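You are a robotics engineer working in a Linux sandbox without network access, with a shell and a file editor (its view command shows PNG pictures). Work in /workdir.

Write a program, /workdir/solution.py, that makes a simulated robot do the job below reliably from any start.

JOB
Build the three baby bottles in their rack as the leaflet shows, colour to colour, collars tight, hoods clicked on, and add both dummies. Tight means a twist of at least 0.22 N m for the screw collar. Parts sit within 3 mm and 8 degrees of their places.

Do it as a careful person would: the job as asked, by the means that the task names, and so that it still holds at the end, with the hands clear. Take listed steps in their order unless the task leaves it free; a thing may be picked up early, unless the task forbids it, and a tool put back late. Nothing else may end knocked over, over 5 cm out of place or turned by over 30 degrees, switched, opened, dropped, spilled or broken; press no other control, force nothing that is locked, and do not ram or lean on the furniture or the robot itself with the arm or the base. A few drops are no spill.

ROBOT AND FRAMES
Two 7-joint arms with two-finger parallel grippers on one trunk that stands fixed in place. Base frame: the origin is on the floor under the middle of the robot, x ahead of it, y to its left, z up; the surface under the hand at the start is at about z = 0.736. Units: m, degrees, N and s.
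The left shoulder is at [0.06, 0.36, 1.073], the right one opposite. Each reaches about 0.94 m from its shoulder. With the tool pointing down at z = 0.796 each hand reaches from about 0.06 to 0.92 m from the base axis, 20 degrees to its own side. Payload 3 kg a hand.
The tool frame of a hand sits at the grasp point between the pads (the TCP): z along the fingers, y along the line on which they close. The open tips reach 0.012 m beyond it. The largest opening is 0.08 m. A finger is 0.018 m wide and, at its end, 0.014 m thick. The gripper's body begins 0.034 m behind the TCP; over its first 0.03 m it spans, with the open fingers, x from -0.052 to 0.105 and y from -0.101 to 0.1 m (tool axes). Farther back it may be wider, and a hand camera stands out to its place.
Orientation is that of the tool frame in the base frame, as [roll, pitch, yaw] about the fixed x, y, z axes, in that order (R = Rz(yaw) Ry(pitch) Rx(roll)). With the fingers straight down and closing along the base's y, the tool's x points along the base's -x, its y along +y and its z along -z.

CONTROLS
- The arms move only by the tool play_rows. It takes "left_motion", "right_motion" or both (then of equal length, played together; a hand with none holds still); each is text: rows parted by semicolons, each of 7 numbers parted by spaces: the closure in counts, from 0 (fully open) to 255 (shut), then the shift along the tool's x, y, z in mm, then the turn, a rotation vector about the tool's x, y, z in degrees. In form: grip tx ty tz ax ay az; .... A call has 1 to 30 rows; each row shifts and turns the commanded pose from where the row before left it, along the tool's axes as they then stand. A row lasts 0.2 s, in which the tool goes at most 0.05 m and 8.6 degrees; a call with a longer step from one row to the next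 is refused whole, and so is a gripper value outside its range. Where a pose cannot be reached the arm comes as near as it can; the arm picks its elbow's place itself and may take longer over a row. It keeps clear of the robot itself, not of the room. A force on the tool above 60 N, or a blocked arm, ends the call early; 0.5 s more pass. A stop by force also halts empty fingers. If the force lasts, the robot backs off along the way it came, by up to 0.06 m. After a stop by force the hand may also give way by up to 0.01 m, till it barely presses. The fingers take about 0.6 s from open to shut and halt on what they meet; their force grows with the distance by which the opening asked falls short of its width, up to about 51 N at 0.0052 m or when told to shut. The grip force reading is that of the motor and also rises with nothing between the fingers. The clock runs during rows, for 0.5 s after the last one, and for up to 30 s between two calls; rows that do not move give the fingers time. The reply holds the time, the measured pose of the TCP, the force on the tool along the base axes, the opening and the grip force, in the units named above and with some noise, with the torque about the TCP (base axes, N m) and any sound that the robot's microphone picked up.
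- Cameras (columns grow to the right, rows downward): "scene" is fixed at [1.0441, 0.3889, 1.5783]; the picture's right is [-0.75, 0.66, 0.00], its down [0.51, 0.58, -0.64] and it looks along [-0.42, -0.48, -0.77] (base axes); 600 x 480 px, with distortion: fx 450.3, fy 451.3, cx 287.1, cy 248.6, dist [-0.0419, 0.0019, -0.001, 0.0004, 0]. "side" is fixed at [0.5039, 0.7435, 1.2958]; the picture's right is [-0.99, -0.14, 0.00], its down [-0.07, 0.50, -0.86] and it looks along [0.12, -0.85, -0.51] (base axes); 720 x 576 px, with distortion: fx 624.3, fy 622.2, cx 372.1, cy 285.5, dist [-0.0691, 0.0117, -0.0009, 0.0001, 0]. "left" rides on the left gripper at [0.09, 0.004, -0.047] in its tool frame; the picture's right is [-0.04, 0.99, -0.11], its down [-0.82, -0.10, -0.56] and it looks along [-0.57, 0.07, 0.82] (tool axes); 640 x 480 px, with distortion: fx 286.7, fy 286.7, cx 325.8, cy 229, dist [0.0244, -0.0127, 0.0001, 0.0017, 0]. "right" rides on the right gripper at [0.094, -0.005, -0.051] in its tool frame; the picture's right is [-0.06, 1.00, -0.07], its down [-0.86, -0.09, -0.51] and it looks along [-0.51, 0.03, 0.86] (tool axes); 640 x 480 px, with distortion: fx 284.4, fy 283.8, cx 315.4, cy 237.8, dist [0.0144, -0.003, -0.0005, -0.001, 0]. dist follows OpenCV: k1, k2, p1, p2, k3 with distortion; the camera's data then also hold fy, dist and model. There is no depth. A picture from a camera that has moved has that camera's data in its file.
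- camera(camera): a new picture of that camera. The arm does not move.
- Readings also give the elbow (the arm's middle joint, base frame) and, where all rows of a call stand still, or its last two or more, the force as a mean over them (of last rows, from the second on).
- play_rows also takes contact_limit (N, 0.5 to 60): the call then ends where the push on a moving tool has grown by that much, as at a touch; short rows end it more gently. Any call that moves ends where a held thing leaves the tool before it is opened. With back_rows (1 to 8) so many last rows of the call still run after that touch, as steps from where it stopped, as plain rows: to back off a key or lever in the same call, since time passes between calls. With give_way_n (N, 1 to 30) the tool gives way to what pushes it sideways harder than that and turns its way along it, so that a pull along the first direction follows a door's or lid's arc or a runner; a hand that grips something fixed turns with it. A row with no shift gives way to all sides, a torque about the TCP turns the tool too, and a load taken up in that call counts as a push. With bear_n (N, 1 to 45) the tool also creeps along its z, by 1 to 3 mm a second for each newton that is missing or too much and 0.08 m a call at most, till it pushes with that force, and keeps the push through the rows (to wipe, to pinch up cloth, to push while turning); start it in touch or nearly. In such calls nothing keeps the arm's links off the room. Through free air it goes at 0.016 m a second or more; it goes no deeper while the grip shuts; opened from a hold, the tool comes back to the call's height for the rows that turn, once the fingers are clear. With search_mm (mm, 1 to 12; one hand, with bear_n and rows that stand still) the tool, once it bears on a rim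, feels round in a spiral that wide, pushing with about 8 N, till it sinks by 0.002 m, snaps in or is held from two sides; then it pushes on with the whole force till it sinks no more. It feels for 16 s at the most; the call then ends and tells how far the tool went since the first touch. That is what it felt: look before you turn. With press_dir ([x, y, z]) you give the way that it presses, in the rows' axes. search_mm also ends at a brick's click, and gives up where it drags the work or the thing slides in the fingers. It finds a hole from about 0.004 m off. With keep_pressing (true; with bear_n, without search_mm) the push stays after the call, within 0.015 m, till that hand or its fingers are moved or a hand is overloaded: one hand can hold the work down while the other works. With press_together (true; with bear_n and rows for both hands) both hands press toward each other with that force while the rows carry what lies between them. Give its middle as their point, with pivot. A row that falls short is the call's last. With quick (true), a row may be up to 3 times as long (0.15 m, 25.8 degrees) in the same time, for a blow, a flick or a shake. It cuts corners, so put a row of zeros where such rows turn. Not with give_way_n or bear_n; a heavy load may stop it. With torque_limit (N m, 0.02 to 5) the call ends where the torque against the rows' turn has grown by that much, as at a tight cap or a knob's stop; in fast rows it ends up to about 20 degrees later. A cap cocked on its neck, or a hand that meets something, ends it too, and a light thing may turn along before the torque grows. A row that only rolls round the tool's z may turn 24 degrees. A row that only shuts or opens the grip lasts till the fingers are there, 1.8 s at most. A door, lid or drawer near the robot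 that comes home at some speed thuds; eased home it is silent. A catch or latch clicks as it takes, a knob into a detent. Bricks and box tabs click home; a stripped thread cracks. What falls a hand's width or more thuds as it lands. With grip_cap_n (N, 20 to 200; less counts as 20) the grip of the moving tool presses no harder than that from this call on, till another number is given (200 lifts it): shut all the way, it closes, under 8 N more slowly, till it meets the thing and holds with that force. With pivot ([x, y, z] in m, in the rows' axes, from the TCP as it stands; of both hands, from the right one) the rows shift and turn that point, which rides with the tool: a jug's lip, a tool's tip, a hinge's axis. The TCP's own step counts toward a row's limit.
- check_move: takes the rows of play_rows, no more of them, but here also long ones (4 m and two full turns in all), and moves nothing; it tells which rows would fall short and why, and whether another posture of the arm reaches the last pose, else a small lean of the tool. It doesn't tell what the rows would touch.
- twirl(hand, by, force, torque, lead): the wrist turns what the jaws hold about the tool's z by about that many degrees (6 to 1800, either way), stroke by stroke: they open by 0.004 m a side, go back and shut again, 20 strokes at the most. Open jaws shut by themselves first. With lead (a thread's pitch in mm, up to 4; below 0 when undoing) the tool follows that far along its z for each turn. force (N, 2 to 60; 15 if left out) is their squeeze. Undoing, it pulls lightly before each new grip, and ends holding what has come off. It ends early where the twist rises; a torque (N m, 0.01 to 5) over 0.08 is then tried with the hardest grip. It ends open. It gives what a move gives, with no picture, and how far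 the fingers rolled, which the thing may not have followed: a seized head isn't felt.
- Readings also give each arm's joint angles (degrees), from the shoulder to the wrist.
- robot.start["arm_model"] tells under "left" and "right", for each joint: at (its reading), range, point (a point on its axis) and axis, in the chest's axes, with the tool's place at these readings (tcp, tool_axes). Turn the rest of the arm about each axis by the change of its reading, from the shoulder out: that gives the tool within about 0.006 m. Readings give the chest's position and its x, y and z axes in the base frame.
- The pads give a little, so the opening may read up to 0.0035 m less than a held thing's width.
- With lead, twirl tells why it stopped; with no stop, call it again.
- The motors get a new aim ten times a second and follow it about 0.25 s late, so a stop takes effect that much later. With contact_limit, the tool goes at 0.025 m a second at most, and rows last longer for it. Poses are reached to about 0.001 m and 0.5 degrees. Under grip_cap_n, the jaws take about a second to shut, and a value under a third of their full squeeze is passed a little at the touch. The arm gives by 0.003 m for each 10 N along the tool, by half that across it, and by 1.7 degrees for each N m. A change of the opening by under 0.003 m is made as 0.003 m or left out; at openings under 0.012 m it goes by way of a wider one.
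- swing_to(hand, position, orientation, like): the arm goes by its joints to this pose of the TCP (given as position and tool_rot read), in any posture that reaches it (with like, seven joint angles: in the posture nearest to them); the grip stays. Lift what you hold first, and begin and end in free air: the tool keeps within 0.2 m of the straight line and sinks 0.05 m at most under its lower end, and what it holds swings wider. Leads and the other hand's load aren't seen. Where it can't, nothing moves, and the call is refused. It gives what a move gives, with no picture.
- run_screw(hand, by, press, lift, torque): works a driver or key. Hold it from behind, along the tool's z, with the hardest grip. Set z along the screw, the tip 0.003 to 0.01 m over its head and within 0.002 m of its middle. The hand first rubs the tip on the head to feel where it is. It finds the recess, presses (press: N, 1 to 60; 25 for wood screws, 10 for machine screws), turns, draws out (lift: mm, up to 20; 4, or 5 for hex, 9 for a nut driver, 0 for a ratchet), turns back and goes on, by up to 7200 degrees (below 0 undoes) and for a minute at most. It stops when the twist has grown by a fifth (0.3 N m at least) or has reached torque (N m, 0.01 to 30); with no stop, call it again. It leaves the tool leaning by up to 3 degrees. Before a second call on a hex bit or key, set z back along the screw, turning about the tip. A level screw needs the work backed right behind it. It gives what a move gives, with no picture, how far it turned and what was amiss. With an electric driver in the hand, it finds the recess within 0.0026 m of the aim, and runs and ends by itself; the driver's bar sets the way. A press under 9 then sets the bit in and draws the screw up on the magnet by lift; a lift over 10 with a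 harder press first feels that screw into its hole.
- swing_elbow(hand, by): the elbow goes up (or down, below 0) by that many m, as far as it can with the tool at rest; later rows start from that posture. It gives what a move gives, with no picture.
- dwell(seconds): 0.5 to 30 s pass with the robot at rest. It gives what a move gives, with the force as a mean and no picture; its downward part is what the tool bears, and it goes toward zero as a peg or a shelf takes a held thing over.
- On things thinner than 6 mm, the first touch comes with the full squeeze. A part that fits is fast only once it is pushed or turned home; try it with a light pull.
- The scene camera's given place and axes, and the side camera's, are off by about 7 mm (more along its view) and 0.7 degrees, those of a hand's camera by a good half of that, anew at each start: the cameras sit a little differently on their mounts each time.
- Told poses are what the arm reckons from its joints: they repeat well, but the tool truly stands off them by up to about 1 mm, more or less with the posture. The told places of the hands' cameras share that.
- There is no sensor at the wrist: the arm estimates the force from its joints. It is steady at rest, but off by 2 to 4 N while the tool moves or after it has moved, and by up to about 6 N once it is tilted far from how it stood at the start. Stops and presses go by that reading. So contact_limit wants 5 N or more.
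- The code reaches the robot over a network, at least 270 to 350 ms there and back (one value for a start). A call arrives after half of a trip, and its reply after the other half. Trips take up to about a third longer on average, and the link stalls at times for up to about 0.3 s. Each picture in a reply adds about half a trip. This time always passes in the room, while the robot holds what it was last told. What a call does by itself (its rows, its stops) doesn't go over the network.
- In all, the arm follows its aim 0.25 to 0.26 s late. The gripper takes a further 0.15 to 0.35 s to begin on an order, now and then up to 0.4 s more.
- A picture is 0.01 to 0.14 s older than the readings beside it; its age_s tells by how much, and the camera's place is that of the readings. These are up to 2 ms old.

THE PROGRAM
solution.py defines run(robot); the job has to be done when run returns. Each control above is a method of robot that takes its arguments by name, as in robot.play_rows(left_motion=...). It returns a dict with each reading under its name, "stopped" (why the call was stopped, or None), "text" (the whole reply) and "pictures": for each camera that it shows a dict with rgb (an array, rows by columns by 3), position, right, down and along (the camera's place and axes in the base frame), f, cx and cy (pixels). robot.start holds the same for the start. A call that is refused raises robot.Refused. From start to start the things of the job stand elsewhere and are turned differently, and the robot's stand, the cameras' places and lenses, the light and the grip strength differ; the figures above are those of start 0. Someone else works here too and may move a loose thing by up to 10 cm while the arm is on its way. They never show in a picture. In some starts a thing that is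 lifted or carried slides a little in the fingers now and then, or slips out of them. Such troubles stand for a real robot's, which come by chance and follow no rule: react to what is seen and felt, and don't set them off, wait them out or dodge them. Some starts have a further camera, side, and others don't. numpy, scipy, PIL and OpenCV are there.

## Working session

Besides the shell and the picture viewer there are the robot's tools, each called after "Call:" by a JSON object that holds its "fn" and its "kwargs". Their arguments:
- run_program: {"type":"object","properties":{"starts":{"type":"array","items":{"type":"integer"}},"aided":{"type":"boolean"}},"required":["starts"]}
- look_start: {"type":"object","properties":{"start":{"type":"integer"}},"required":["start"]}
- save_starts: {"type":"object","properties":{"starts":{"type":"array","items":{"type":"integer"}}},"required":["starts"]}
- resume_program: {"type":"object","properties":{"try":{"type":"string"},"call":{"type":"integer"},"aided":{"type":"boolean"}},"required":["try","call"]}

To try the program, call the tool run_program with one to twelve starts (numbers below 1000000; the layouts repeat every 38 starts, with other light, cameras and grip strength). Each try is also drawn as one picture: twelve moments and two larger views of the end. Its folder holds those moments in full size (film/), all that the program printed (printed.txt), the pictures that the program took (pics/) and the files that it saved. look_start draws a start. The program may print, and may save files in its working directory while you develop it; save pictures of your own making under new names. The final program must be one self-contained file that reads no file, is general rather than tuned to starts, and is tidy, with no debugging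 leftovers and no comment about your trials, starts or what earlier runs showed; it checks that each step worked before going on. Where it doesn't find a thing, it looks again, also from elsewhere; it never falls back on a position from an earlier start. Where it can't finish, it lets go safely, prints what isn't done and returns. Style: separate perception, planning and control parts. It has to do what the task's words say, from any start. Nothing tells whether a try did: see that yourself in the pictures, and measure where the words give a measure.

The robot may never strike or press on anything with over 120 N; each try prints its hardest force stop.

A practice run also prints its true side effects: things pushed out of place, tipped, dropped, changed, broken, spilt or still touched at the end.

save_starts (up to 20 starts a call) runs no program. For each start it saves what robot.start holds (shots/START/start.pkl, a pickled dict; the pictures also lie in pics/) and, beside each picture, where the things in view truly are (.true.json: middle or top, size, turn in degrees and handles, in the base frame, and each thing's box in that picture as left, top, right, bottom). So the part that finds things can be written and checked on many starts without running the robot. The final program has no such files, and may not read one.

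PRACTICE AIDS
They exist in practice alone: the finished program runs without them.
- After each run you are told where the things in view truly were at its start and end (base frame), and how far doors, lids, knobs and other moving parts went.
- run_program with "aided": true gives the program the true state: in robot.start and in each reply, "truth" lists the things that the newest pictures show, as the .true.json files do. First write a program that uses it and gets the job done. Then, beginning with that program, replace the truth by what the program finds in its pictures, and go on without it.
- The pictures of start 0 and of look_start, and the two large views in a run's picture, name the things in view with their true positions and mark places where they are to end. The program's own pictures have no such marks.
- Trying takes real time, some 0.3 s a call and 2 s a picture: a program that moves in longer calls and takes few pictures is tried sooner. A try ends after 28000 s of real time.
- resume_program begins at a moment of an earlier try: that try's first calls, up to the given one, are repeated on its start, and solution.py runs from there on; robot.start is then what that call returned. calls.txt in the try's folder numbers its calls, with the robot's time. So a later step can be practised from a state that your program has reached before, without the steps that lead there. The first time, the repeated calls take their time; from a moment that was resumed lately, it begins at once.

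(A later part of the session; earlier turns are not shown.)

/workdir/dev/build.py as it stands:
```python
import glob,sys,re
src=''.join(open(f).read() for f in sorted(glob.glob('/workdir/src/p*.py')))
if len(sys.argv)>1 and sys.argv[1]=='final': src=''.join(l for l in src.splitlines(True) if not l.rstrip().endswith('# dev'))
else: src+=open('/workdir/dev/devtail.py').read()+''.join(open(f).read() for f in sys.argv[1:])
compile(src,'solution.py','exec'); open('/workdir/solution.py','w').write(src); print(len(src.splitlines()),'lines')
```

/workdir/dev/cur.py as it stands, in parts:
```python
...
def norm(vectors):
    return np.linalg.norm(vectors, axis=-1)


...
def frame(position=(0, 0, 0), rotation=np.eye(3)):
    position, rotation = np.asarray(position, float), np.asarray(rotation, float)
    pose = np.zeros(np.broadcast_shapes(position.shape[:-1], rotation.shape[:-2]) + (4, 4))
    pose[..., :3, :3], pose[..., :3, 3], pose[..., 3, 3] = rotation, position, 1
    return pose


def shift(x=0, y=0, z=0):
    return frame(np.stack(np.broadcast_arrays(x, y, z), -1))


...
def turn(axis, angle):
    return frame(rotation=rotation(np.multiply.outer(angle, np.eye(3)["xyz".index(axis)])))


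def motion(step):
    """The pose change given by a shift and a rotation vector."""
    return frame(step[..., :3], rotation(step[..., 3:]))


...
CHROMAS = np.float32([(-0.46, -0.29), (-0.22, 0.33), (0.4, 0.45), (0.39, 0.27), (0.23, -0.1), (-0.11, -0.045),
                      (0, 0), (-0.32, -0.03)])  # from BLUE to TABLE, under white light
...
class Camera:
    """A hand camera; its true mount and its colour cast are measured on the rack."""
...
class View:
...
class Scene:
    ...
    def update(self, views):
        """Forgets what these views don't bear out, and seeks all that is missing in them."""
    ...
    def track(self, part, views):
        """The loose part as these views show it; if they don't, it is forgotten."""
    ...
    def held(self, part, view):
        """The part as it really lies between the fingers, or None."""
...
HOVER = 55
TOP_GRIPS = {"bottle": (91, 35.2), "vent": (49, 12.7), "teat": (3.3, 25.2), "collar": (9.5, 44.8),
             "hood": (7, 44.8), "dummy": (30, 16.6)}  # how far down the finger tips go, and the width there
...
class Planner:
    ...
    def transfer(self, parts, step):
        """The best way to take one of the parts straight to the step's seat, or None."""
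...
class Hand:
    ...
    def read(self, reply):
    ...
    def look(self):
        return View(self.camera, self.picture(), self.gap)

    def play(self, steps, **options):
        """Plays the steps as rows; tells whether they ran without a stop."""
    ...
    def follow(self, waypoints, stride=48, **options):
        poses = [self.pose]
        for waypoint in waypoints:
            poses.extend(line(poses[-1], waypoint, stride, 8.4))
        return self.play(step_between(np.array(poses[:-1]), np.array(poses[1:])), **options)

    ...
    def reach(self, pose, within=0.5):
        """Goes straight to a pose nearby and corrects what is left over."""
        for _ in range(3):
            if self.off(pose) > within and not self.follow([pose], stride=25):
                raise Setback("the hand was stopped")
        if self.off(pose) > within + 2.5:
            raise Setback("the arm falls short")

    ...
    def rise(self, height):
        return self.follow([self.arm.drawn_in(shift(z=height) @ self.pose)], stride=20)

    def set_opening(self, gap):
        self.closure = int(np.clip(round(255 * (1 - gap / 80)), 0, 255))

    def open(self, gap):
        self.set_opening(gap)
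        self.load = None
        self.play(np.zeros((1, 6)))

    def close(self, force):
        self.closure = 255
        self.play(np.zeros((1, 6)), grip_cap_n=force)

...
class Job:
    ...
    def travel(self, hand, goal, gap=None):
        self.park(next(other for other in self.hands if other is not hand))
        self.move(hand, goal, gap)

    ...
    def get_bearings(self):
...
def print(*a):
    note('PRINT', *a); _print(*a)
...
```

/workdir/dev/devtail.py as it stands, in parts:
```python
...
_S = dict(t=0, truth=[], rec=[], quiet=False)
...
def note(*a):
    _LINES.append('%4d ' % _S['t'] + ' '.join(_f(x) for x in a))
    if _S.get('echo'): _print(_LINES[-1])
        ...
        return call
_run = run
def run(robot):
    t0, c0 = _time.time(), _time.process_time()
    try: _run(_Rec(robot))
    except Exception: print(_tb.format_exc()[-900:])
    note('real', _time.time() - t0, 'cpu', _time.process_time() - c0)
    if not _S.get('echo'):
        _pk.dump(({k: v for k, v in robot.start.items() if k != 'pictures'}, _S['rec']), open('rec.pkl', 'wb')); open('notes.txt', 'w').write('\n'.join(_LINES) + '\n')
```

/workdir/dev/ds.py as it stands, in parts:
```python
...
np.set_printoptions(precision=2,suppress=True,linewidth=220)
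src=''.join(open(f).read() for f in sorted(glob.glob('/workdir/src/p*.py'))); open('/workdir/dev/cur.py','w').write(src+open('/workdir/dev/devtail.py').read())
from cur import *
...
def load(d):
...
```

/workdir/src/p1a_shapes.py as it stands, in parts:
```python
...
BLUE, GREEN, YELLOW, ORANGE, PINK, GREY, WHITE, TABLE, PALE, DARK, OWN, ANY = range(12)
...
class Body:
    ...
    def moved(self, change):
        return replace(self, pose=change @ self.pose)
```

```bash
cd /workdir && for s in 32 25 22; do echo == $s; grep -E "grip|down|real|>>|SWING" runs/017_start$s/notes.txt | cut -c1-150; done
```

```text
== 32
  78  SWING 1.87 [-51.6 -14.4 60.6 151.8 51.8 41.2 67.1]
 129  grip 36.6 37.6 [-0.7 0.5 0.6]
 142  down True [0.5 -0.2 1.3] [-0.7 -2.6 6.2] 36.6 
 160  grip 36.4 37.6 [2.2 -0.4 -0.2]
 174  down False [0.0 -0.6 1.6] [-1.0 0.5 3.5] 36.4 
 189  grip 35.8 37.6 [1.2 0.3 1.1]
 201  down True [-0.1 -0.1 1.1] [-0.2 0.9 5.3] 35.8 
 217  grip 12.8 13.6 [0.6 0.4 0.2]
 231  down True [0.4 -0.1 0.5] [0.4 0.0 6.6] 12.8 
 253  grip 12.8 13.6 [-1.9 0.6 -1.1]
 267  down True [0.8 0.3 1.0] [-1.0 -0.7 4.8] 12.8 
 287  grip 13.0 13.6 [-1.0 -0.8 0.7]
 304  down True [0.9 0.6 0.6] [-1.9 -0.1 3.7] 12.8 
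 332  grip 19.8 26.9 [-1.8 0.4 -1.5]
 365  grip 18.8 26.9 [0.4 -0.2 -0.4]
 373  SWING 0.81 [-15.5 47.2 48.8 89.5 -17.1 65.6 -106.6]
 402  grip 19.6 26.9 [0.1 -1.2 0.4]
 436  grip 18.8 26.9 [-0.2 -0.7 0.3]
 473  grip 18.4 26.9 [0.1 -0.5 0.8]
 507  grip 19.6 26.9 [0.6 -0.3 -1.0]
 542  grip 18.6 26.9 [0.5 -0.4 -0.6]
 577  grip 19.8 26.9 [1.0 0.0 -0.9]
 611  grip 20.0 26.9 [0.3 0.6 0.3]
 652  grip 16.6 17.7 [-2.3 1.3 -0.4]
 667  down True [-0.2 0.2 0.5] [0.0 -1.3 2.2] 16.6 
 690  grip 16.8 17.7 [-1.5 -0.2 -0.7]
 712  down True [0.5 0.2 0.7] [-0.6 -0.7 3.6] 16.8 
 722 real 486.8 cpu 60.5
== 25
 119  grip 32.5 34.3 [0.0 -0.7 0.1]
 131  down True [1.8 0.2 1.1] [0.3 0.3 6.0] 32.5 
 150  grip 32.8 34.3 [1.0 -0.3 0.0]
 163  down False [0.6 0.0 1.1] [-0.5 -0.1 0.7] 32.8 
 181  grip 32.5 34.3 [1.2 -0.9 0.2]
 194  down True [0.7 0.0 0.5] [0.2 1.1 4.4] 32.5 
 208  grip 11.5 12.4 [0.2 -0.7 1.0]
 220  down True [0.4 0.7 0.2] [-1.1 -1.0 5.8] 11.5 
 234  grip 11.5 12.4 [-1.3 -0.6 1.4]
 248  down False [0.1 -0.4 0.5] [-0.4 -0.4 1.8] 11.5 
 271  grip 11.5 12.4 [0.1 1.2 0.4]
 287  down True [0.2 0.4 0.7] [-0.2 -0.4 4.3] 11.5 
 311  grip 16.8 24.5 [-0.2 -0.2 1.0]
 348  grip 16.5 24.5 [-0.1 0.1 0.2]
 384  grip 17.1 24.5 [0.6 -1.0 -0.2]
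 421  grip 16.5 24.5 [-0.3 -1.1 -0.7]
 456  grip 18.2 24.5 [0.4 0.3 -0.1]
 460  SWING 0.68 [-40.4 21.2 51.3 127.2 -25.3 41.7 -11.8]
 508  grip 16.8 24.5 [0.1 -0.2 0.3]
 545  grip 16.5 24.5 [0.6 -1.3 0.6]
 582  grip 18.5 24.5 [-1.1 -0.5 1.4]
 598    >> None heard: thud
 610  SWING 0.98 [-37.6 -15.7 58.1 153.2 21.6 37.3 2.1]
 637  grip 18.2 24.5 [0.1 -0.5 0.0]
 656  down True [0.7 -0.4 -1.3] [-0.1 -1.1 0.7] 16.5 
 675  grip 42.0 43.6 [0.6 0.4 -1.1]
 758  grip 15.4 16.2 [1.7 0.2 0.0]
 763  SWING 1.20 [-52.0 38.1 50.7 125.3 -1.2 27.4 -87.4]
 783  down False [-0.8 -0.8 0.4] [0.4 -0.8 2.7] 15.1 
 799  grip 15.1 16.2 [-0.6 0.9 -0.2]
 823  down False [-0.5 -0.1 1.9] [0.3 1.1 0.1] 15.1 
 831 real 576.1 cpu 66.2
== 22
  78  SWING 2.06 [-36.6 -12.7 54.8 149.8 48.6 38.5 79.2]
 122  grip 33.5 35.6 [0.8 -1.6 -0.4]
 135  down False [0.1 0.1 0.4] [-0.3 -0.7 0.1] 33.5 
 151  grip 34.0 35.6 [-0.4 0.5 -1.4]
 165  down False [0.6 -0.0 0.6] [-1.3 0.6 0.2] 34.0 
 180  grip 34.0 35.6 [-0.7 0.7 -2.1]
 191  down True [0.4 -0.3 0.8] [-0.7 1.8 3.1] 34.0 
 215  grip 12.3 12.9 [0.2 0.2 -1.7]
 231  down True [0.7 -0.2 0.4] [-1.3 -0.8 2.7] 12.3 
 248  grip 12.3 12.9 [1.1 -0.5 0.1]
 262  down True [0.2 -0.5 0.6] [-1.7 -0.5 2.1] 12.3 
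 277  grip 12.3 12.9 [0.1 -1.4 -0.4]
 290  down True [-0.0 -0.5 0.6] [-1.0 0.3 4.6] 12.3 
 309  grip 18.0 25.5 [-1.6 0.8 -2.1]
 344  grip 18.5 25.5 [-0.5 -0.4 -1.8]
 376  grip 17.0 25.5 [0.5 1.2 0.8]
 411  grip 16.8 25.5 [0.2 0.5 -1.8]
 446  grip 17.3 25.5 [0.0 -0.6 -1.3]
 452  SWING 1.65 [-25.2 23.7 45.5 117.5 3.7 49.5 -104.6]
 514  grip 19.0 25.5 [1.2 -0.1 -1.5]
 540  grip 18.5 25.5 [-1.4 -1.2 0.2]
 569  grip 18.7 25.5 [-1.0 -0.5 -1.8]
 605  grip 15.8 16.8 [1.0 -0.9 0.5]
 618  down True [0.4 -0.0 0.5] [-1.1 0.3 3.3] 15.8 
 633  grip 15.8 16.8 [0.4 0.5 -0.5]
 654  down False [0.6 1.1 0.5] [0.5 -0.7 -2.0] 16.0 
 663 real 448.7 cpu 54.7
```

```bash
cd /workdir && grep -v found runs/017_start25/notes.txt | cut -c1-170 | sed -n '/456/,$p' | head -70; ls runs/017_start25/ runs/017_start25/pics | head -120; sed -n 1,5p runs/017_start25/calls.txt | cut -c1-200
```

```text
 456  grip 18.2 24.5 [0.4 0.3 -0.1]
 460  SWING 0.68 [-40.4 21.2 51.3 127.2 -25.3 41.7 -11.8]
 462  held teat [-5.2 -0.2 8.4] [32.8 -0.9] 0.38 0.38
 462  rack [0.1 -0.2 0.1 -0.1] 0.52
 462  aim vent [-0.8 0.2 0.0] 0.48
 467  held teat [2.9 -0.1 -2.5] [7.0 -0.7] 0.40 0.40
 467  rack [-0.1 -0.1 0.3 -0.1] 0.53
 467  aim vent [0.0 0.1 0.0] 0.47
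 471  held teat [-0.1 -0.1 0.3] [0.7 -0.5] 0.36 0.36
 471  rack [-0.1 0.1 -0.2 -0.0] 0.58
 471  aim vent [0.1 0.1 0.1] 0.00
 471 PRINT the teat at the green ring: its seat is not where it was
 492  rack [0.2 -0.2 -0.5 0.0] 0.58
 492  track yellow hood [-0.1 0.6 -0.0] 0.00 0.52
 492  track yellow collar [-0.0 0.2 -0.3] 0.00 0.51
 492  track teat [-0.2 -0.2 -0.3] 0.00 0.61
 492 the teat at the green ring left 3.38 lean 0.00
 498  track teat [0.1 -0.1 0.5] 0.00 0.59
 508  grip 16.8 24.5 [0.1 -0.2 0.3]
 508 PRINT the teat at the green ring: the fingers missed the part
 527  track teat [0.3 0.1 0.3] 0.00 0.54
 527 the teat at the yellow ring left 3.47 lean 0.00
 534  track teat [-0.6 -0.1 0.4] 0.00 0.59
 545  grip 16.5 24.5 [0.6 -1.3 0.6]
 545 PRINT the teat at the yellow ring: the fingers missed the part
 564  track teat [-0.0 -0.1 -0.1] 0.00 0.55
 564 the teat at the yellow ring left 3.58 lean 0.00
 571  track teat [0.5 0.7 0.6] 0.00 0.60
 582  grip 18.5 24.5 [-1.1 -0.5 1.4]
 587  held teat [-6.0 -0.0 9.2] [31.9 -0.7] 0.39 0.40
 587  rack [0.1 -0.3 0.6 0.0] 0.57
 587  aim vent [-0.6 0.6 -0.0] 0.48
 592  held teat [1.3 0.0 -1.7] [6.2 -0.7] 0.38 0.39
 592  rack [0.0 0.2 0.1 -0.0] 0.53
 592  aim vent [-0.0 0.6 -0.0] 0.46
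 596  held teat [-0.8 -0.6 2.0] [-5.2 1.2] 0.30 0.31
 596  rack [0.0 0.1 0.2 0.0] 0.57
 596  aim vent [0.2 0.3 0.2] 0.00
 596 PRINT the teat at the yellow ring: its seat is not where it was
 598    >> None heard: thud
 610  SWING 0.98 [-37.6 -15.7 58.1 153.2 21.6 37.3 2.1]
 618  rack [-0.2 0.1 -0.7 -0.0] 0.58
 618  track yellow hood [0.1 -0.2 -0.2] 0.00 0.53
 618  track teat [0.7 1.7 -0.1] 0.00 0.22
 618  track teat [-0.4 -0.2 -0.1] 0.00 0.59
 618 the teat at the yellow ring left 11.5 lean 10.00
 626  track teat [0.0 0.2 0.2] 0.00 0.58
 637  grip 18.2 24.5 [0.1 -0.5 0.0]
 641  held teat [-5.1 -1.7 5.5] [9.5 4.3] 0.28 0.29
 641  rack [-0.1 -0.1 0.5 0.1] 0.55
 641  aim vent [-0.4 0.6 -0.1] 0.45
 646  held teat [-5.6 1.2 4.9] [11.4 -2.9] 0.32 0.32
 646  rack [0.1 -0.1 -0.1 -0.1] 0.55
 646  aim vent [-0.2 0.6 -0.0] 0.46
 650  held teat [-5.4 -0.6 8.4] [-0.5 0.8] 0.28 0.30
 650  rack [-0.0 0.1 -0.2 -0.1] 0.56
 650  aim vent [-0.1 0.5 -0.0] 0.69
 656  down True [0.7 -0.4 -1.3] [-0.1 -1.1 0.7] 16.5 
 659  rack [-0.1 -0.0 -0.0 -0.1] 0.53
 659  sight teat [-0.3 0.4 -1.2] 1.32 0.00
 659 the collar at the yellow ring left 0.33 lean 0.00
 663  track yellow collar [-0.2 0.1 -0.0] 0.00 0.59
 675  grip 42.0 43.6 [0.6 0.4 -1.1]
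 679  held yellow collar [0.3 -0.3 -0.7] [-0.5 -0.1] 0.45 0.76
 679  rack [-0.0 0.0 0.1 0.2] 0.56
 679  aim bottle [-0.7 0.4 -0.0] 0.05
 679 PRINT the collar at the yellow ring: its seat is not where it was
 699  rack [0.0 0.1 -0.2 -0.1] 0.57
 699  track yellow hood [0.1 0.1 0.3] 0.00 0.54
 699  track teat [0.2 -0.3 0.3] 111.6 0.62
runs/017_start25/:
calls.txt
film
film.png
notes.txt
pics
printed.txt
rec.pkl
solution.py

runs/017_start25/pics:
000_left.json
000_left.png
000_right.json
000_right.png
000_scene.json
000_scene.png
000_side.json
000_side.png
001_left.json
001_left.png
002_right.json
002_right.png
006_left.json
006_left.png
008_left.json
008_left.png
011_left.json
011_left.png
013_left.json
013_left.png
016_left.json
016_left.png
020_right.json
020_right.png
023_right.json
023_right.png
025_right.json
025_right.png
028_right.json
028_right.png
030_right.json
030_right.png
033_right.json
033_right.png
035_right.json
035_right.png
038_right.json
038_right.png
040_right.json
040_right.png
043_right.json
043_right.png
047_left.json
047_left.png
050_left.json
050_left.png
052_left.json
052_left.png
055_left.json
055_left.png
057_left.json
057_left.png
060_left.json
060_left.png
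071_left.json
071_left.png
079_left.json
079_left.png
082_left.json
082_left.png
094_left.json
094_left.png
102_left.json
102_left.png
104_left.json
104_left.png
117_left.json
117_left.png
125_left.json
125_left.png
127_left.json
127_left.png
135_left.json
135_left.png
142_left.json
142_left.png
144_left.json
144_left.png
153_left.json
153_left.png
161_left.json
161_left.png
165_right.json
165_right.png
177_right.json
177_right.png
185_right.json
185_right.png
188_left.json
188_left.png
200_left.json
200_left.png
202_left.json
202_left.png
204_left.json
204_left.png
207_left.json
207_left.png
219_left.json
219_left.png
221_left.json
221_left.png
223_left.json
223_left.png
225_left.json
225_left.png
237_left.json
237_left.png
240_left.json
1 0.2 s camera
2 0.8 s camera
3 4.8 s play_rows
4 6.7 s play_rows
5 7.0 s camera
```

```bash
cd /workdir && python3 - <<'E'
import pickle
st,rec=pickle.load(open('runs/017_start0/rec.pkl','rb'))
n=0
for i,(name,k,r) in enumerate(rec):
    if name=='camera': n+=1
    t=r.get('time_s')
    if name=='camera' and 60<i<100: print(i,'camera',n,t, list(r.keys()))
    if t and 165<t<184:
        print(i,name,{a:(b if not isinstance(b,str) else b[:150]) for a,b in k.items()}); print('    ',r['stopped']); print('    ',r['text'][:900].replace('\n',' | '))
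E
```

```text
61 camera 25 None ['stopped', 'text', 'taken', 'truth', 'pictures']
63 camera 26 None ['stopped', 'text', 'taken', 'truth', 'pictures']
74 camera 27 None ['stopped', 'text', 'taken', 'truth', 'pictures']
81 camera 28 None ['stopped', 'text', 'taken', 'truth', 'pictures']
83 camera 29 None ['stopped', 'text', 'taken', 'truth', 'pictures']
84 play_rows {'left_motion': '73 -0.011 0.555 17.135 0.050 0.050 -0.050; 73 -0.027 0.570 17.135 0.050 0.050 -0.050'}
     None
     time_s: 167.3 | left_position: [0.5308, 0.2318, 0.8607] | left_tool_rot: [180.0, 0.0, 130.5] | left_force: [-0.1, 0.1, 0.3] | left_ft_torque: [-0.03, -0.1, -0.03] | left_finger_gap: 0.057 | left_grasp_force: 0.2 | left_joint angles: [-15.7, 13.4, 29.4, 139.6, -13.5, 29.3, -24.6] | left_elbow: [0.2091, 0.3601, 1.3641] | right_position: [0.3864, -0.4099, 1.2212] | right_tool_rot: [179.8, 0.3, 171.7] | right_force: [-0.3, -0.2, 0.7] | right_ft_torque: [0.01, -0.03, 0.27] | right_finger_gap: 0.08 | right_grasp_force: 0.1 | right_joint angles: [14.4, -43.4, -15.7, 133.9, -10.5, 88.1, 11.4] | right_elbow: [-0.089, -0.421, 1.3571] | left joints allow a turn about the tool's z of: [210.0, -150.0] | chest position: [0.0001, 0.0001, 1.073] | chest axes: [[1.0, 0.0, 0.0], [0.0, 1.0, 0.0], [0.0, 0.0, 1.0]]
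85 play_rows {'left_motion': '73 -0.097 -0.044 4.356 0.000 -0.000 0.100; 73 -0.097 -0.044 4.356 0.000 -0.000 0.100; 73 -0.098 -0.044 4.356 0.000 -0.000 0.100; 73 -0.098 -0.043 4.35', 'contact_limit': 10}
     None
     time_s: 169.1 | left_position: [0.5307, 0.2321, 0.8386] | left_tool_rot: [180.0, 0.0, 129.9] | left_force: [0.8, 2.4, 1.2] | left_ft_torque: [-0.42, 0.07, -0.05] | left_finger_gap: 0.057 | left_grasp_force: 0.0 | left_joint angles: [-14.1, 17.0, 27.1, 139.3, -17.3, 26.6, -22.5] | left_elbow: [0.227, 0.3631, 1.354] | right_position: [0.3864, -0.4099, 1.2212] | right_tool_rot: [179.8, 0.3, 171.7] | right_force: [-0.1, -0.3, 0.5] | right_ft_torque: [0.02, 0.0, 0.28] | right_finger_gap: 0.08 | right_grasp_force: 0.0 | right_joint angles: [14.4, -43.4, -15.7, 133.9, -10.5, 88.1, 11.4] | right_elbow: [-0.089, -0.421, 1.3571] | left joints allow a turn about the tool's z of: [220.0, -200.0] | chest position: [0.0001, 0.0001, 1.073] | chest axes: [[1.0, 0.0, 0.0], [0.0, 1.0, 0.0], [0.0, 0.0, 1.0]]
86 play_rows {'left_motion': '73 -0.784 -0.330 -0.319 0.000 0.000 -0.100'}
     None
     time_s: 170.1 | left_position: [0.5309, 0.2308, 0.8387] | left_tool_rot: [-180.0, 0.0, 130.0] | left_force: [0.1, 0.4, 1.2] | left_ft_torque: [-0.24, 0.01, -0.06] | left_finger_gap: 0.057 | left_grasp_force: 0.1 | left_joint angles: [-13.9, 17.0, 27.1, 139.2, -17.3, 26.6, -22.3] | left_elbow: [0.227, 0.3631, 1.354] | right_position: [0.3864, -0.4099, 1.2212] | right_tool_rot: [179.8, 0.3, 171.7] | right_force: [-0.2, -0.4, 0.6] | right_ft_torque: [0.03, 0.0, 0.28] | right_finger_gap: 0.08 | right_grasp_force: 0.0 | right_joint angles: [14.4, -43.4, -15.7, 133.9, -10.5, 88.1, 11.4] | right_elbow: [-0.089, -0.421, 1.3571] | left joints allow a turn about the tool's z of: [220.0, -190.0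] | chest position: [0.0001, 0.0001, 1.073] | chest axes: [[1.0, 0.0, 0.0], [0.0, 1.0, 0.0], [0.0, 0.0, 1.0]]
87 play_rows {'left_motion': '73 0.341 0.351 -0.219 -0.000 -0.000 0.000'}
     None
     time_s: 171.2 | left_position: [0.5315, 0.2317, 0.8397] | left_tool_rot: [-180.0, 0.0, 130.0] | left_force: [1.2, 1.4, 0.6] | left_ft_torque: [-0.37, 0.11, -0.28] | left_finger_gap: 0.057 | left_grasp_force: 0.2 | left_joint angles: [-14.1, 16.9, 27.2, 139.1, -17.1, 26.8, -22.5] | left_elbow: [0.2259, 0.363, 1.3541] | right_position: [0.3864, -0.4099, 1.2212] | right_tool_rot: [179.8, 0.3, 171.7] | right_force: [-0.1, -0.3, 0.5] | right_ft_torque: [0.02, 0.01, 0.28] | right_finger_gap: 0.08 | right_grasp_force: 0.1 | right_joint angles: [14.4, -43.4, -15.7, 133.9, -10.5, 88.1, 11.4] | right_elbow: [-0.089, -0.421, 1.3571] | left joints allow a turn about the tool's z of: [220.0, -190.0] | chest position: [0.0001, 0.0001, 1.073] | chest axes: [[1.0, 0.0, 0.0], [0.0, 1.0, 0.0], [0.0, 0.0, 1.0]]
88 play_rows {'left_motion': '73 0.038 -0.687 0.781 -0.000 -0.000 0.000'}
     None
     time_s: 172.2 | left_position: [0.5308, 0.2308, 0.8386] | left_tool_rot: [-180.0, 0.0, 130.0] | left_force: [0.9, 0.4, 1.6] | left_ft_torque: [-0.1, 0.21, -0.14] | left_finger_gap: 0.057 | left_grasp_force: 0.1 | left_joint angles: [-13.9, 17.0, 27.1, 139.2, -17.3, 26.6, -22.3] | left_elbow: [0.227, 0.363, 1.3541] | right_position: [0.3864, -0.4098, 1.2212] | right_tool_rot: [179.8, 0.3, 171.7] | right_force: [-0.1, -0.3, 0.6] | right_ft_torque: [0.02, 0.0, 0.27] | right_finger_gap: 0.08 | right_grasp_force: 0.0 | right_joint angles: [14.4, -43.4, -15.7, 133.9, -10.5, 88.1, 11.4] | right_elbow: [-0.089, -0.421, 1.3571] | left joints allow a turn about the tool's z of: [220.0, -190.0] | chest position: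 [0.0001, 0.0001, 1.073] | chest axes: [[1.0, 0.0, 0.0], [0.0, 1.0, 0.0], [0.0, 0.0, 1.0]]
89 play_rows {'left_motion': '255 0.000 0.000 0.000 0.000 0.000 0.000', 'grip_cap_n': 25}
     stopped in row 1 (left hand): the force on the tool passed its limit at 60 N (the readings are from after the stop); the commanded pose is now the measured one
     time_s: 174.3 | left_position: [0.531, 0.2305, 0.8395] | left_tool_rot: [-179.9, 0.0, 130.0] | left_force: [2.0, -0.1, 0.9] | left_mean force: [0.25, 0.24, 3.02] | left_ft_torque: [-0.2, 0.32, -0.02] | left_finger_gap: 0.0343 | left_grasp_force: 11.4 | left_joint angles: [-14.0, 16.9, 27.2, 139.2, -17.1, 26.8, -22.5] | left_elbow: [0.226, 0.363, 1.3539] | right_position: [0.3864, -0.4099, 1.2213] | right_tool_rot: [179.8, 0.3, 171.7] | right_force: [-0.6, -0.7, 0.0] | right_mean force: [-0.18, -0.37, 0.57] | right_ft_torque: [0.18, -0.04, 0.25] | right_finger_gap: 0.08 | right_grasp_force: 0.0 | right_joint angles: [14.4, -43.4, -15.7, 133.9, -10.5, 88.1, 11.4] | right_elbow: [-0.089, -0.421, 1.3571] | left joints allow a turn about the tool's z of: [220.0, -190.0] | chest position: [0.0002, 0.0001, 1.073] | chest axes: [[1.0, 0.0, -0.0001], [0.0, 1.0, 0.0], [0.0001, 0.0, 1.0]] | stops so far: 1, the hardest at 60 N | stopped in row
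90 play_rows {'left_motion': '255 0.000 -0.032 -18.333 -0.000 0.000 -0.000; 255 0.000 -0.032 -18.333 -0.000 0.000 -0.000; 255 0.000 -0.032 -18.333 -0.000 0.000 -0.000'}
     None
     time_s: 175.9 | left_position: [0.5311, 0.2311, 0.8935] | left_tool_rot: [-180.0, 0.0, 130.0] | left_force: [1.9, 0.7, 1.2] | left_ft_torque: [-0.14, 0.21, -0.06] | left_finger_gap: 0.0338 | left_grasp_force: 22.7 | left_joint angles: [-17.0, 8.4, 31.7, 139.5, -7.9, 33.6, -29.0] | left_elbow: [0.1829, 0.3519, 1.3748] | right_position: [0.3865, -0.4097, 1.2212] | right_tool_rot: [179.8, 0.3, 171.7] | right_force: [-1.4, 0.2, 0.9] | right_ft_torque: [0.13, -0.21, 0.27] | right_finger_gap: 0.08 | right_grasp_force: 0.0 | right_joint angles: [14.4, -43.4, -15.7, 133.9, -10.5, 88.1, 11.4] | right_elbow: [-0.089, -0.421, 1.3571] | left joints allow a turn about the tool's z of: [210.0, -150.0] | chest position: [0.0002, 0.0002, 1.073] | chest axes: [[1.0, 0.0, -0.0002], [0.0, 1.0, -0.0001], [0.0002, 0.0001, 1.0]] | stops so far: 1, the hardest at 60 N
91 play_rows {'left_motion': '255 -0.000 0.000 -33.333 -0.000 0.000 0.000; 255 -0.000 0.000 -33.333 -0.000 0.000 0.000; 255 -0.000 0.000 -33.333 -0.000 -0.000 0.000; 255 -40.674 6.'}
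     None
     time_s: 180.2 | left_position: [0.6858, -0.1195, 0.8865] | left_tool_rot: [180.0, 0.1, 110.2] | left_force: [-0.2, -0.6, 0.4] | left_ft_torque: [-0.05, -0.05, 0.12] | left_finger_gap: 0.0338 | left_grasp_force: 22.6 | left_joint angles: [23.4, 62.5, 27.8, 52.4, -26.1, 70.0, -23.3] | left_elbow: [0.3331, 0.2, 1.154] | right_position: [0.3864, -0.4098, 1.2213] | right_tool_rot: [179.8, 0.3, 171.7] | right_force: [-0.9, -0.3, -0.1] | right_ft_torque: [0.11, -0.2, 0.18] | right_finger_gap: 0.08 | right_grasp_force: 0.2 | right_joint angles: [14.3, -43.4, -15.7, 133.9, -10.5, 88.1, 11.4] | right_elbow: [-0.089, -0.421, 1.3571] | left joints allow a turn about the tool's z of: [190.0, -150.0] | chest position: [-0.0, 0.0001, 1.073] | chest axes: [[1.0, 0.0, 0.0], [0.0, 1.0, 0.0], [0.0, 0.0, 1.0]] | stops so far: 1, the hardest at 60 N
92 camera 30 None ['stopped', 'text', 'taken', 'truth', 'pictures']
93 play_rows {'left_motion': '255 0.341 -0.004 14.902 -0.005 -0.407 0.037'}
     None
     time_s: 181.9 | left_position: [0.6849, -0.1197, 0.8715] | left_tool_rot: [179.7, 0.6, 110.1] | left_force: [0.4, 1.2, 0.5] | left_ft_torque: [-0.22, 0.13, 0.08] | left_finger_gap: 0.0295 | left_grasp_force: 0.1 | left_joint angles: [21.9, 63.5, 30.1, 54.0, -28.9, 68.0, -22.2] | left_elbow: [0.3372, 0.2041, 1.1502] | right_position: [0.3861, -0.41, 1.2212] | right_tool_rot: [179.8, 0.3, 171.7] | right_force: [-1.4, -0.7, 0.4] | right_ft_torque: [0.16, -0.25, 0.14] | right_finger_gap: 0.08 | right_grasp_force: 0.0 | right_joint angles: [14.3, -43.4, -15.7, 133.9, -10.5, 88.1, 11.4] | right_elbow: [-0.089, -0.421, 1.3571] | left joints allow a turn about the tool's z of: [190.0, -150.0] | chest position: [-0.0001, -0.0001, 1.073] | chest axes: [[1.0, -0.0001, 0.0001], [0.0001,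 1.0, 0.0001], [-0.0001, -0.0001, 1.0]] | stops so far: 1, the hardest at 60 N
94 play_rows {'left_motion': '255 0.193 0.910 -0.095 0.294 0.094 -0.062'}
     stopped in row 1 (left hand): the held thing left the tool; the commanded pose is now the measured one
     time_s: 182.6 | left_position: [0.6852, -0.1191, 0.8715] | left_tool_rot: [179.7, 0.6, 110.1] | left_force: [0.7, 1.5, -1.4] | left_ft_torque: [-0.22, 0.04, 0.02] | left_finger_gap: 0.0195 | left_grasp_force: 0.0 | left_joint angles: [21.8, 63.4, 30.1, 54.1, -28.8, 68.0, -22.2] | left_elbow: [0.3369, 0.2051, 1.1502] | right_position: [0.3863, -0.4099, 1.2212] | right_tool_rot: [179.8, 0.3, 171.7] | right_force: [-1.1, -0.3, 0.8] | right_ft_torque: [0.08, -0.2, 0.13] | right_finger_gap: 0.08 | right_grasp_force: 0.1 | right_joint angles: [14.3, -43.4, -15.7, 133.9, -10.5, 88.1, 11.4] | right_elbow: [-0.089, -0.421, 1.3571] | left joints allow a turn about the tool's z of: [190.0, -150.0] | chest position: [0.0001, 0.0001, 1.073] | chest axes: [[1.0, 0.0, 0.0], [0.0, 1.0, 0.0], [0.0, 0.0, 1.0]] | stops so far: 1, the hardest at 60 N | stopped in row 1 (left hand): the held thing left the tool; the commanded pose is now the measure
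99 camera 31 None ['stopped', 'text', 'taken', 'truth', 'pictures']
```

```bash
cd /workdir && awk '$2>455 && $2<472 && $4=="camera"' runs/017_start25/calls.txt; awk '$2>636 && $2<680 && $4=="camera"' runs/017_start25/calls.txt; cat dev/mont.py
```

```text
235 463.1 s camera
239 468.1 s camera
324 642.2 s camera
328 646.6 s camera
332 650.9 s camera
339 660.1 s camera
341 663.8 s camera
352 679.8 s camera
import sys, cv2, numpy as np
# usage: mont.py out cols scale flip(0/1) crop(x0,y0,x1,y1 or -) files...
out,cols,sc,flip,crop=sys.argv[1],int(sys.argv[2]),float(sys.argv[3]),int(sys.argv[4]),sys.argv[5]
ims=[]
for f in sys.argv[6:]:
    im=cv2.imread(f)
    if crop!='-':
        x0,y0,x1,y1=map(int,crop.split(',')); im=im[y0:y1,x0:x1]
    if flip: im=im[::-1,::-1]
    im=cv2.resize(im,None,fx=sc,fy=sc,interpolation=cv2.INTER_CUBIC if sc>1 else cv2.INTER_AREA)
    if ims: im=cv2.resize(im,ims[0].shape[1::-1])
    cv2.putText(im,f.split('/')[-1][:-4],(3,14),0,0.5,(0,255,255),1); ims.append(im)
while len(ims)%cols: ims.append(ims[0]*0)
cv2.imwrite(out,np.vstack([np.hstack(ims[i:i+cols]) for i in range(0,len(ims),cols)]))
```

```bash
cd /workdir/dev && cat > t7.py <<'E'
from ds import *
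X=[];Y=[]
for d in sorted(glob.glob('/workdir/runs/017_*')):
    st,rec=pickle.load(open(d+'/rec.pkl','rb')); last=st
    def P(r,s): return frame(1000*np.array(r[s+'_position']),Rotation.from_euler('xyz',r[s+'_tool_rot'],degrees=True).as_matrix())
    prevsmall=False
    for name,k,r in rec:
        if name=='camera': continue
        if name=='play_rows' and len(k)==1 and not r['stopped']:
            s=list(k)[0].split('_')[0]; rows=np.array([[float(x) for x in w.split()] for w in k[s+'_motion'].split(';')])
            a=P(last,s); b=a
            for w in rows: b=b@motion(w[1:])
            c=P(r,s); X.append((len(rows),norm(b[:3,3]-a[:3,3]),*(b[:3,3]-a[:3,3]),*(c[:3,3]-a[:3,3]),prevsmall)); prevsmall=len(rows)==1 and X[-1][1]<2
        last=r
X=np.array(X)
for lo,hi in((0,1e-6),(1e-6,.5),(.5,1),(1,2),(2,4),(4,15),(15,40),(40,100),(100,1000)):
  for ps in (0,1):
    m=(X[:,1]>=lo)&(X[:,1]<hi)&(X[:,8]==ps); c,e=X[m,2:5],X[m,5:8]
    if m.sum(): print(lo,hi,ps,m.sum(),'gain',(c*e).sum(0)/((c*c).sum(0)+1e-9),'rms err',np.sqrt(((e-c)**2).mean(0)),'mean',(e-c).mean(0))
E
python3 t7.py
```

```text
0 1e-06 0 10 gain [0. 0. 0.] rms err [0.13 0.19 0.2 ] mean [ 0.04  0.09 -0.05]
0 1e-06 1 62 gain [0. 0. 0.] rms err [0.17 0.15 0.5 ] mean [-0.04  0.01 -0.18]
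1e-06 0.5 0 12 gain [1.12 2.63 0.42] rms err [0.42 0.45 0.34] mean [ 0.14 -0.06  0.03]
1e-06 0.5 1 31 gain [0.92 1.52 1.72] rms err [0.29 0.47 0.48] mean [ 0.01  0.08 -0.12]
0.5 1 0 59 gain [1.11 1.28 1.42] rms err [0.41 0.44 0.48] mean [-0.03 -0.1  -0.13]
0.5 1 1 121 gain [1.53 1.63 1.43] rms err [0.42 0.54 0.46] mean [-0.04 -0.02 -0.04]
1 2 0 39 gain [1.42 1.47 1.5 ] rms err [0.47 0.46 0.52] mean [ 0.03 -0.05 -0.12]
1 2 1 45 gain [1.41 1.44 1.42] rms err [0.44 0.47 0.53] mean [0.08 0.12 0.08]
2 4 0 2 gain [1.17 0.96 1.06] rms err [0.38 0.05 0.28] mean [-0.26  0.03 -0.09]
2 4 1 5 gain [1.01 0.93 0.85] rms err [0.21 0.28 0.74] mean [-0.01 -0.12  0.6 ]
4 15 0 53 gain [1.17 1.22 1.  ] rms err [0.44 0.53 0.52] mean [-0.01  0.07  0.01]
4 15 1 4 gain [0.85 0.96 1.02] rms err [0.63 0.28 0.43] mean [-0.17  0.03  0.26]
15 40 0 55 gain [1.   1.08 1.  ] rms err [0.51 0.5  0.53] mean [-0.06  0.05  0.04]
40 100 0 88 gain [1. 1. 1.] rms err [0.48 0.54 0.5 ] mean [ 0.08 -0.    0.04]
40 100 1 110 gain [-39.1  -37.38   0.99] rms err [0.49 0.49 1.07] mean [-0.19  0.01 -0.62]
100 1000 0 243 gain [1. 1. 1.] rms err [0.78 0.74 0.84] mean [ 0.03 -0.04  0.16]
```

```bash
cd /workdir && P=runs/017_start25/pics; ls $P/*.png | sed -n '55,140p' | xargs -n1 basename | tr '\n' ' '; python3 - <<'E'
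import pickle,glob
st,rec=pickle.load(open('runs/017_start25/rec.pkl','rb'))
F=[f for f in sorted(glob.glob('runs/017_start25/pics/*.png')) if '/000_' not in f]
t=0;n=0
for name,k,r in rec:
    if name=='camera':
        if 440<t<475 or 570<t<600 or 620<t<680: print(t,F[n][-12:],end='; ')
        n+=1
    else: t=r['time_s']
print(n,len(F))
E
```

```text
240_left.png 242_left.png 244_left.png 256_left.png 258_left.png 260_left.png 263_left.png 273_left.png 277_left.png 282_left.png 286_left.png 288_left.png 290_left.png 293_left.png 303_left.png 305_left.png 308_left.png 310_left.png 320_left.png 323_left.png 325_left.png 327_left.png 337_left.png 342_left.png 346_left.png 350_left.png 353_left.png 355_left.png 358_left.png 368_left.png 372_left.png 376_left.png 383_left.png 386_left.png 397_left.png 401_left.png 403_left.png 406_left.png 410_left.png 412_left.png 414_left.png 418_left.png 421_left.png 423_left.png 425_left.png 437_left.png 441_left.png 446_left.png 453_left.png 455_left.png 464_left.png 471_left.png 446.1 263_left.png; 462.8 273_left.png; 467.7 277_left.png; 471.9 282_left.png; 571.0 327_left.png; 587.2 337_left.png; 592.2 342_left.png; 596.2 346_left.png; 626.9 358_left.png; 641.9 368_left.png; 646.2 372_left.png; 650.5 376_left.png; 659.8 383_left.png; 663.4 386_left.png; 679.5 397_left.png; 102 102
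```

```bash
cd /workdir && P=runs/017_start25/pics; python3 dev/mont.py pics/m.png 3 1.5 0 180,60,480,360 $P/327_left.png $P/337_left.png $P/368_left.png $P/376_left.png $P/383_left.png $P/397_left.png
```

```text
(no output)
```

View /workdir/pics/m.png

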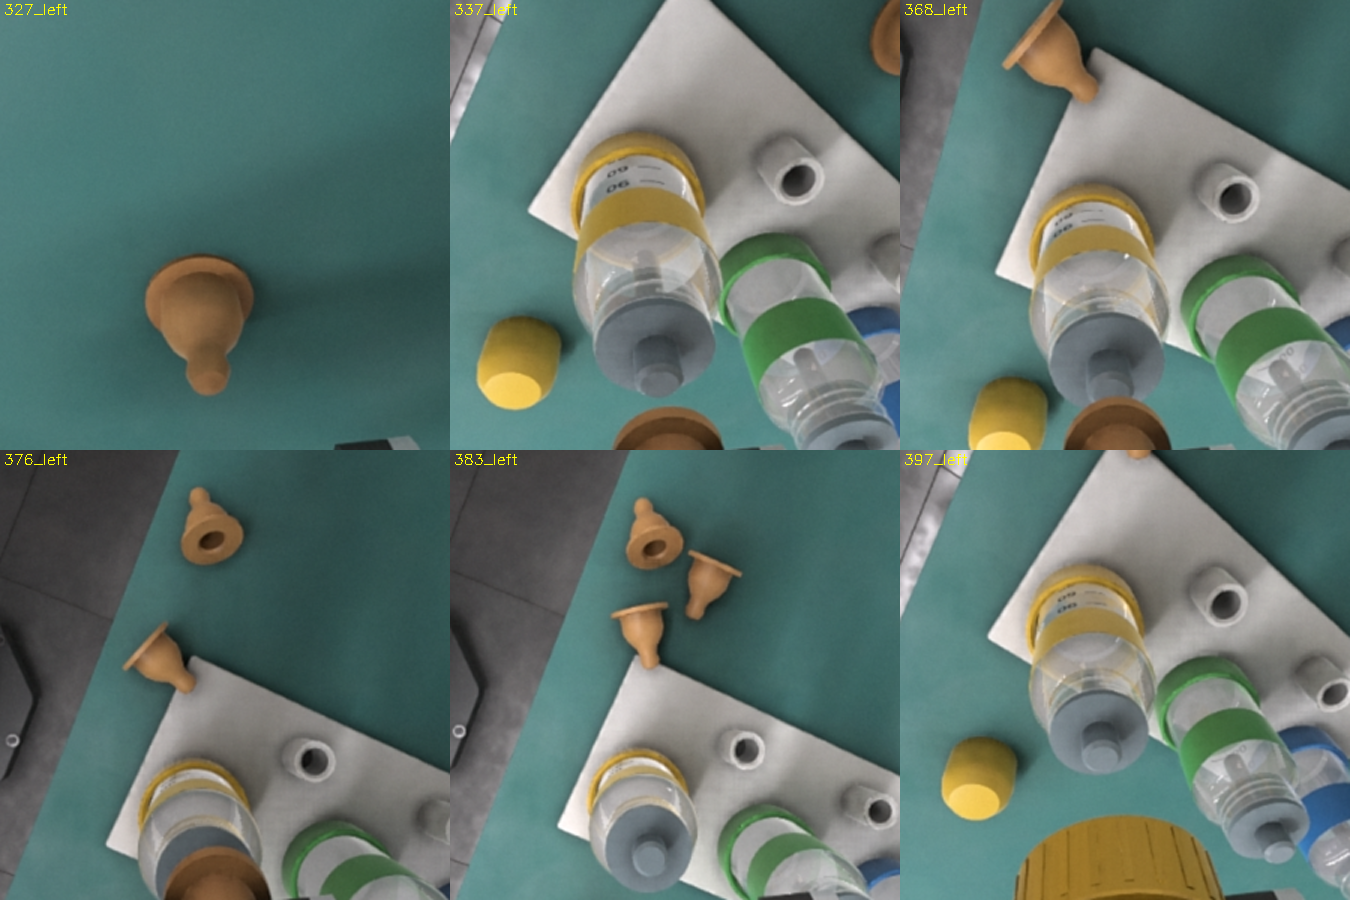

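```bash
cd /workdir && P=runs/017_start25/pics; python3 dev/mont.py pics/m.png 3 1.9 0 215,280,445,480 $P/273_left.png $P/277_left.png $P/337_left.png $P/368_left.png $P/372_left.png $P/376_left.png
```

```text
(no output)
```

View /workdir/pics/m.png

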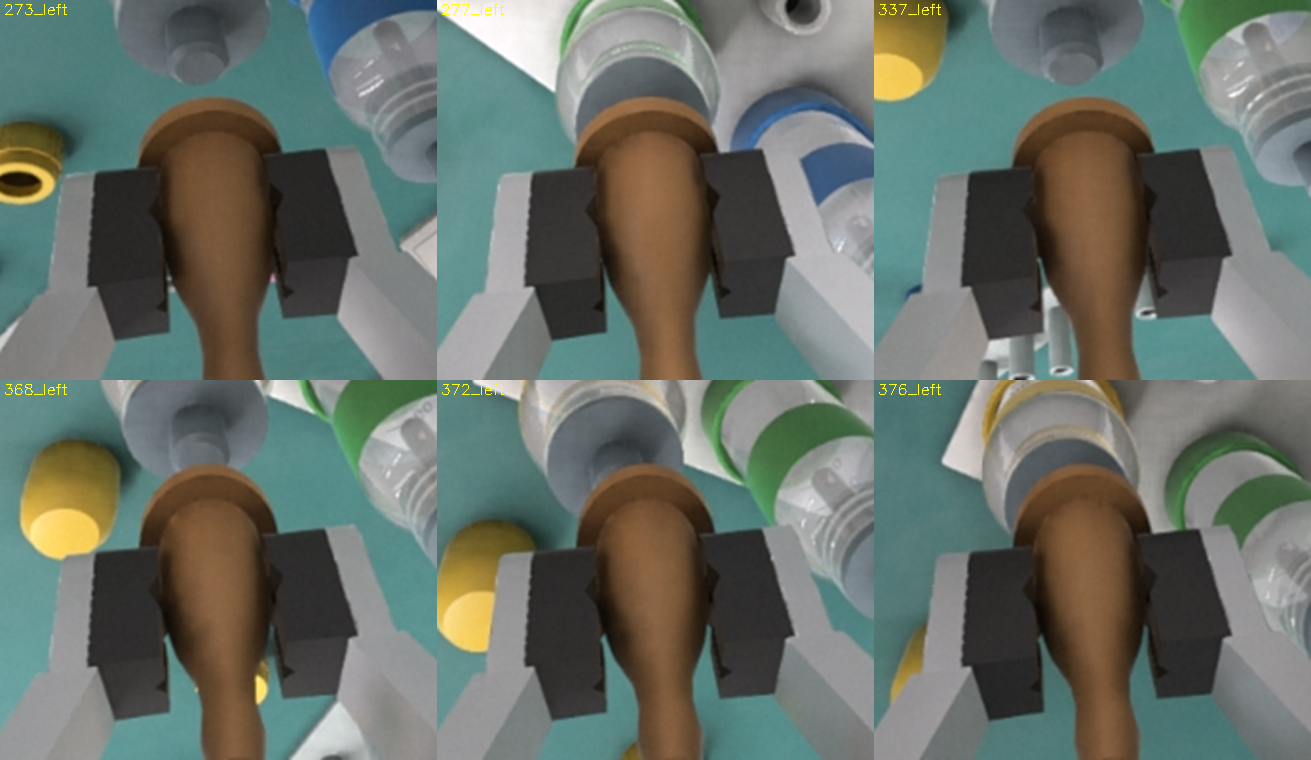

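```bash
cd /workdir && python3 - <<'E'
p='dev/devtail.py'; s=open(p).read()
s=s.replace("_run = run\n","""_S['sights'] = []; _S['cams'] = {}
def _view(index, side, gap): return _S['loader'](index, side, gap)
View.__reduce__ = lambda v: (_view, v.key)
_look = Hand.look
def _tagged(hand):
    v = _look(hand); v.key = (sum(c[0] == 'camera' for c in _S['rec']) - 1, hand.side, v.gap); _S['cams'][hand.side] = hand.camera; return v
Hand.look = _tagged
def _logged(name):
    f = getattr(Scene, name)
    def g(*a, **k):
        top = not _S.get('depth'); _S['depth'] = _S.get('depth', 0) + 1
        try:
            if top and _S['rec']: _S['sights'].append((name, _S['t'], _pk.dumps(_plain((a, k))), _S['truth']))
            return f(*a, **k)
        finally: _S['depth'] -= 1
    setattr(Scene, name, g)
def _plain(x, memo=None):
    memo = {} if memo is None else memo
    if isinstance(x, View): return {'@': 'View', 'key': x.key}
    if isinstance(x, (Scene, Body, Step)):
        if id(x) not in memo:
            memo[id(x)] = d = {'@': type(x).__name__}; d.update({k: _plain(v, memo) for k, v in vars(x).items()})
        return memo[id(x)]
    if isinstance(x, (list, tuple)): return type(x)(_plain(y, memo) for y in x)
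    if isinstance(x, dict): return {k: _plain(v, memo) for k, v in x.items()}
    return np.float32(x) if isinstance(x, np.ndarray) and x.size > 100 else x
for _n in ('find_rack', 'take_stock', 'update', 'track_rack', 'track', 'held', 'aim', 'sighting'): _logged(_n)
_run = run
""").replace("""def _view(index, side, gap): return _S['loader'](index, side, gap)
View.__reduce__ = lambda v: (_view, v.key)
""","")
s=s.replace("open('notes.txt', 'w')","_pk.dump((_S['sights'], {k: vars(c) for k, c in _S['cams'].items()}), open('sights.pkl', 'wb')); open('notes.txt', 'w')")
open(p,'w').write(s)
open('dev/ds.py','a').write('''
class Run:
    """Perception calls of a recorded try: .calls = [(name, t, blob, truth)], .args(i) rebuilds scene and views."""
    def __init__(s,d):
        s.d=d=d if '/' in d else glob.glob('/workdir/runs/'+d)[0]
        s.st,s.rec=pickle.load(open(d+'/rec.pkl','rb')); s.calls,C=pickle.load(open(d+'/sights.pkl','rb')); s.cams={}; s.V={}
        for k,v in C.items(): s.cams[k]=c=Camera.__new__(Camera); vars(c).update(v); c.chromas[:TABLE]=CHROMAS[:TABLE]
        s.files=sorted([f for f in glob.glob(d+'/pics/*.png') if '/000_' not in f],key=lambda f:int(f.split('/')[-1].split('_')[0])); s.shots=[r for n,k,r in s.rec if n=='camera']
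    def view(s,key):
        if key not in s.V:
            i,side,gap=key; pic=dict(s.shots[i]['pictures'][side],rgb=cv2.imread(s.files[i])[...,::-1].copy())
            if len(s.V)>30: s.V.clear()
            v=s.V[key]=View(s.cams[side],pic,gap); v.pic=pic; v.key=key; v.file=s.files[i]
        return s.V[key]
    def args(s,i):
        memo={}
        def b(x):
            if isinstance(x,dict) and '@' in x:
                if x['@']=='View': return s.view(x['key'])
                if id(x) not in memo:
                    c=getattr(cur,x['@']); memo[id(x)]=o=c.__new__(c); vars(o).update({k:b(v) for k,v in x.items() if k!='@'})
                return memo[id(x)]
            if isinstance(x,dict): return {k:b(v) for k,v in x.items()}
            if isinstance(x,(list,tuple)): return type(x)(b(y) for y in x)
            return x
        return b(pickle.loads(s.calls[i][2]))
    def find(s,name,t): return min((i for i,c in enumerate(s.calls) if c[0]==name),key=lambda i:abs(s.calls[i][1]-t-.5))
    def redo(s,i):
        a,k=s.args(i); return getattr(Scene,s.calls[i][0])(*a,**k)
''')
E
cat > dev/e8.py <<'E'

def _exp(self):
    self.get_bearings()
    step = self.scene.steps[6]
    teats = [p for p in self.scene.loose if p.kind == 'teat']
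    for grip, squash in (((3.3, 25.2), 1.5), ((3.3, 25.2), 3), ((5, 25.2), 2.5), ((24.5, 11.8), 2.5), ((24.5, 11.8), None)):
        TOP_GRIPS['teat'] = grip
        plan = self.planner.transfer([p for p in self.scene.loose if p.kind == 'teat'], step); hand = plan.hand
        self.travel(hand, shift(z=HOVER) @ plan.pick, plan.opening)
        part = self.scene.track(plan.part, [hand.look()])
        pick = part.pose @ np.linalg.inv(plan.part.pose) @ plan.pick
        hand.follow([pick], stride=8); hand.reach(pick, within=1)
        if squash: hand.set_opening(plan.width - squash); hand.play(np.zeros((1, 6)), grip_cap_n=20)
        else: hand.close(20)
        note('GRIP', grip, squash, plan.width, hand.gap, _S['rec'][-1][2][hand.side + '_grasp_force'], hand.force)
        load = part.moved(np.linalg.inv(hand.pose))
        hand.rise(60); v = hand.look(); self.scene.held(load.moved(v.tool), v)
        up = hand.pose
        hand.follow([shift(z=140) @ up, shift(-50, 0, 140) @ up @ turn('z', 30), shift(z=140) @ up, up])
        v = hand.look(); self.scene.held(load.moved(v.tool), v)
        note('AFTER', hand.gap, _S['rec'][-2][2][hand.side + '_grasp_force'])
        hand.follow([pick], stride=8); hand.open(plan.opening); hand.rise(60); self.scene.track(part, [hand.look()])
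Job.run = _exp
E
python3 dev/build.py dev/e8.py
```

```text
1515 lines
```

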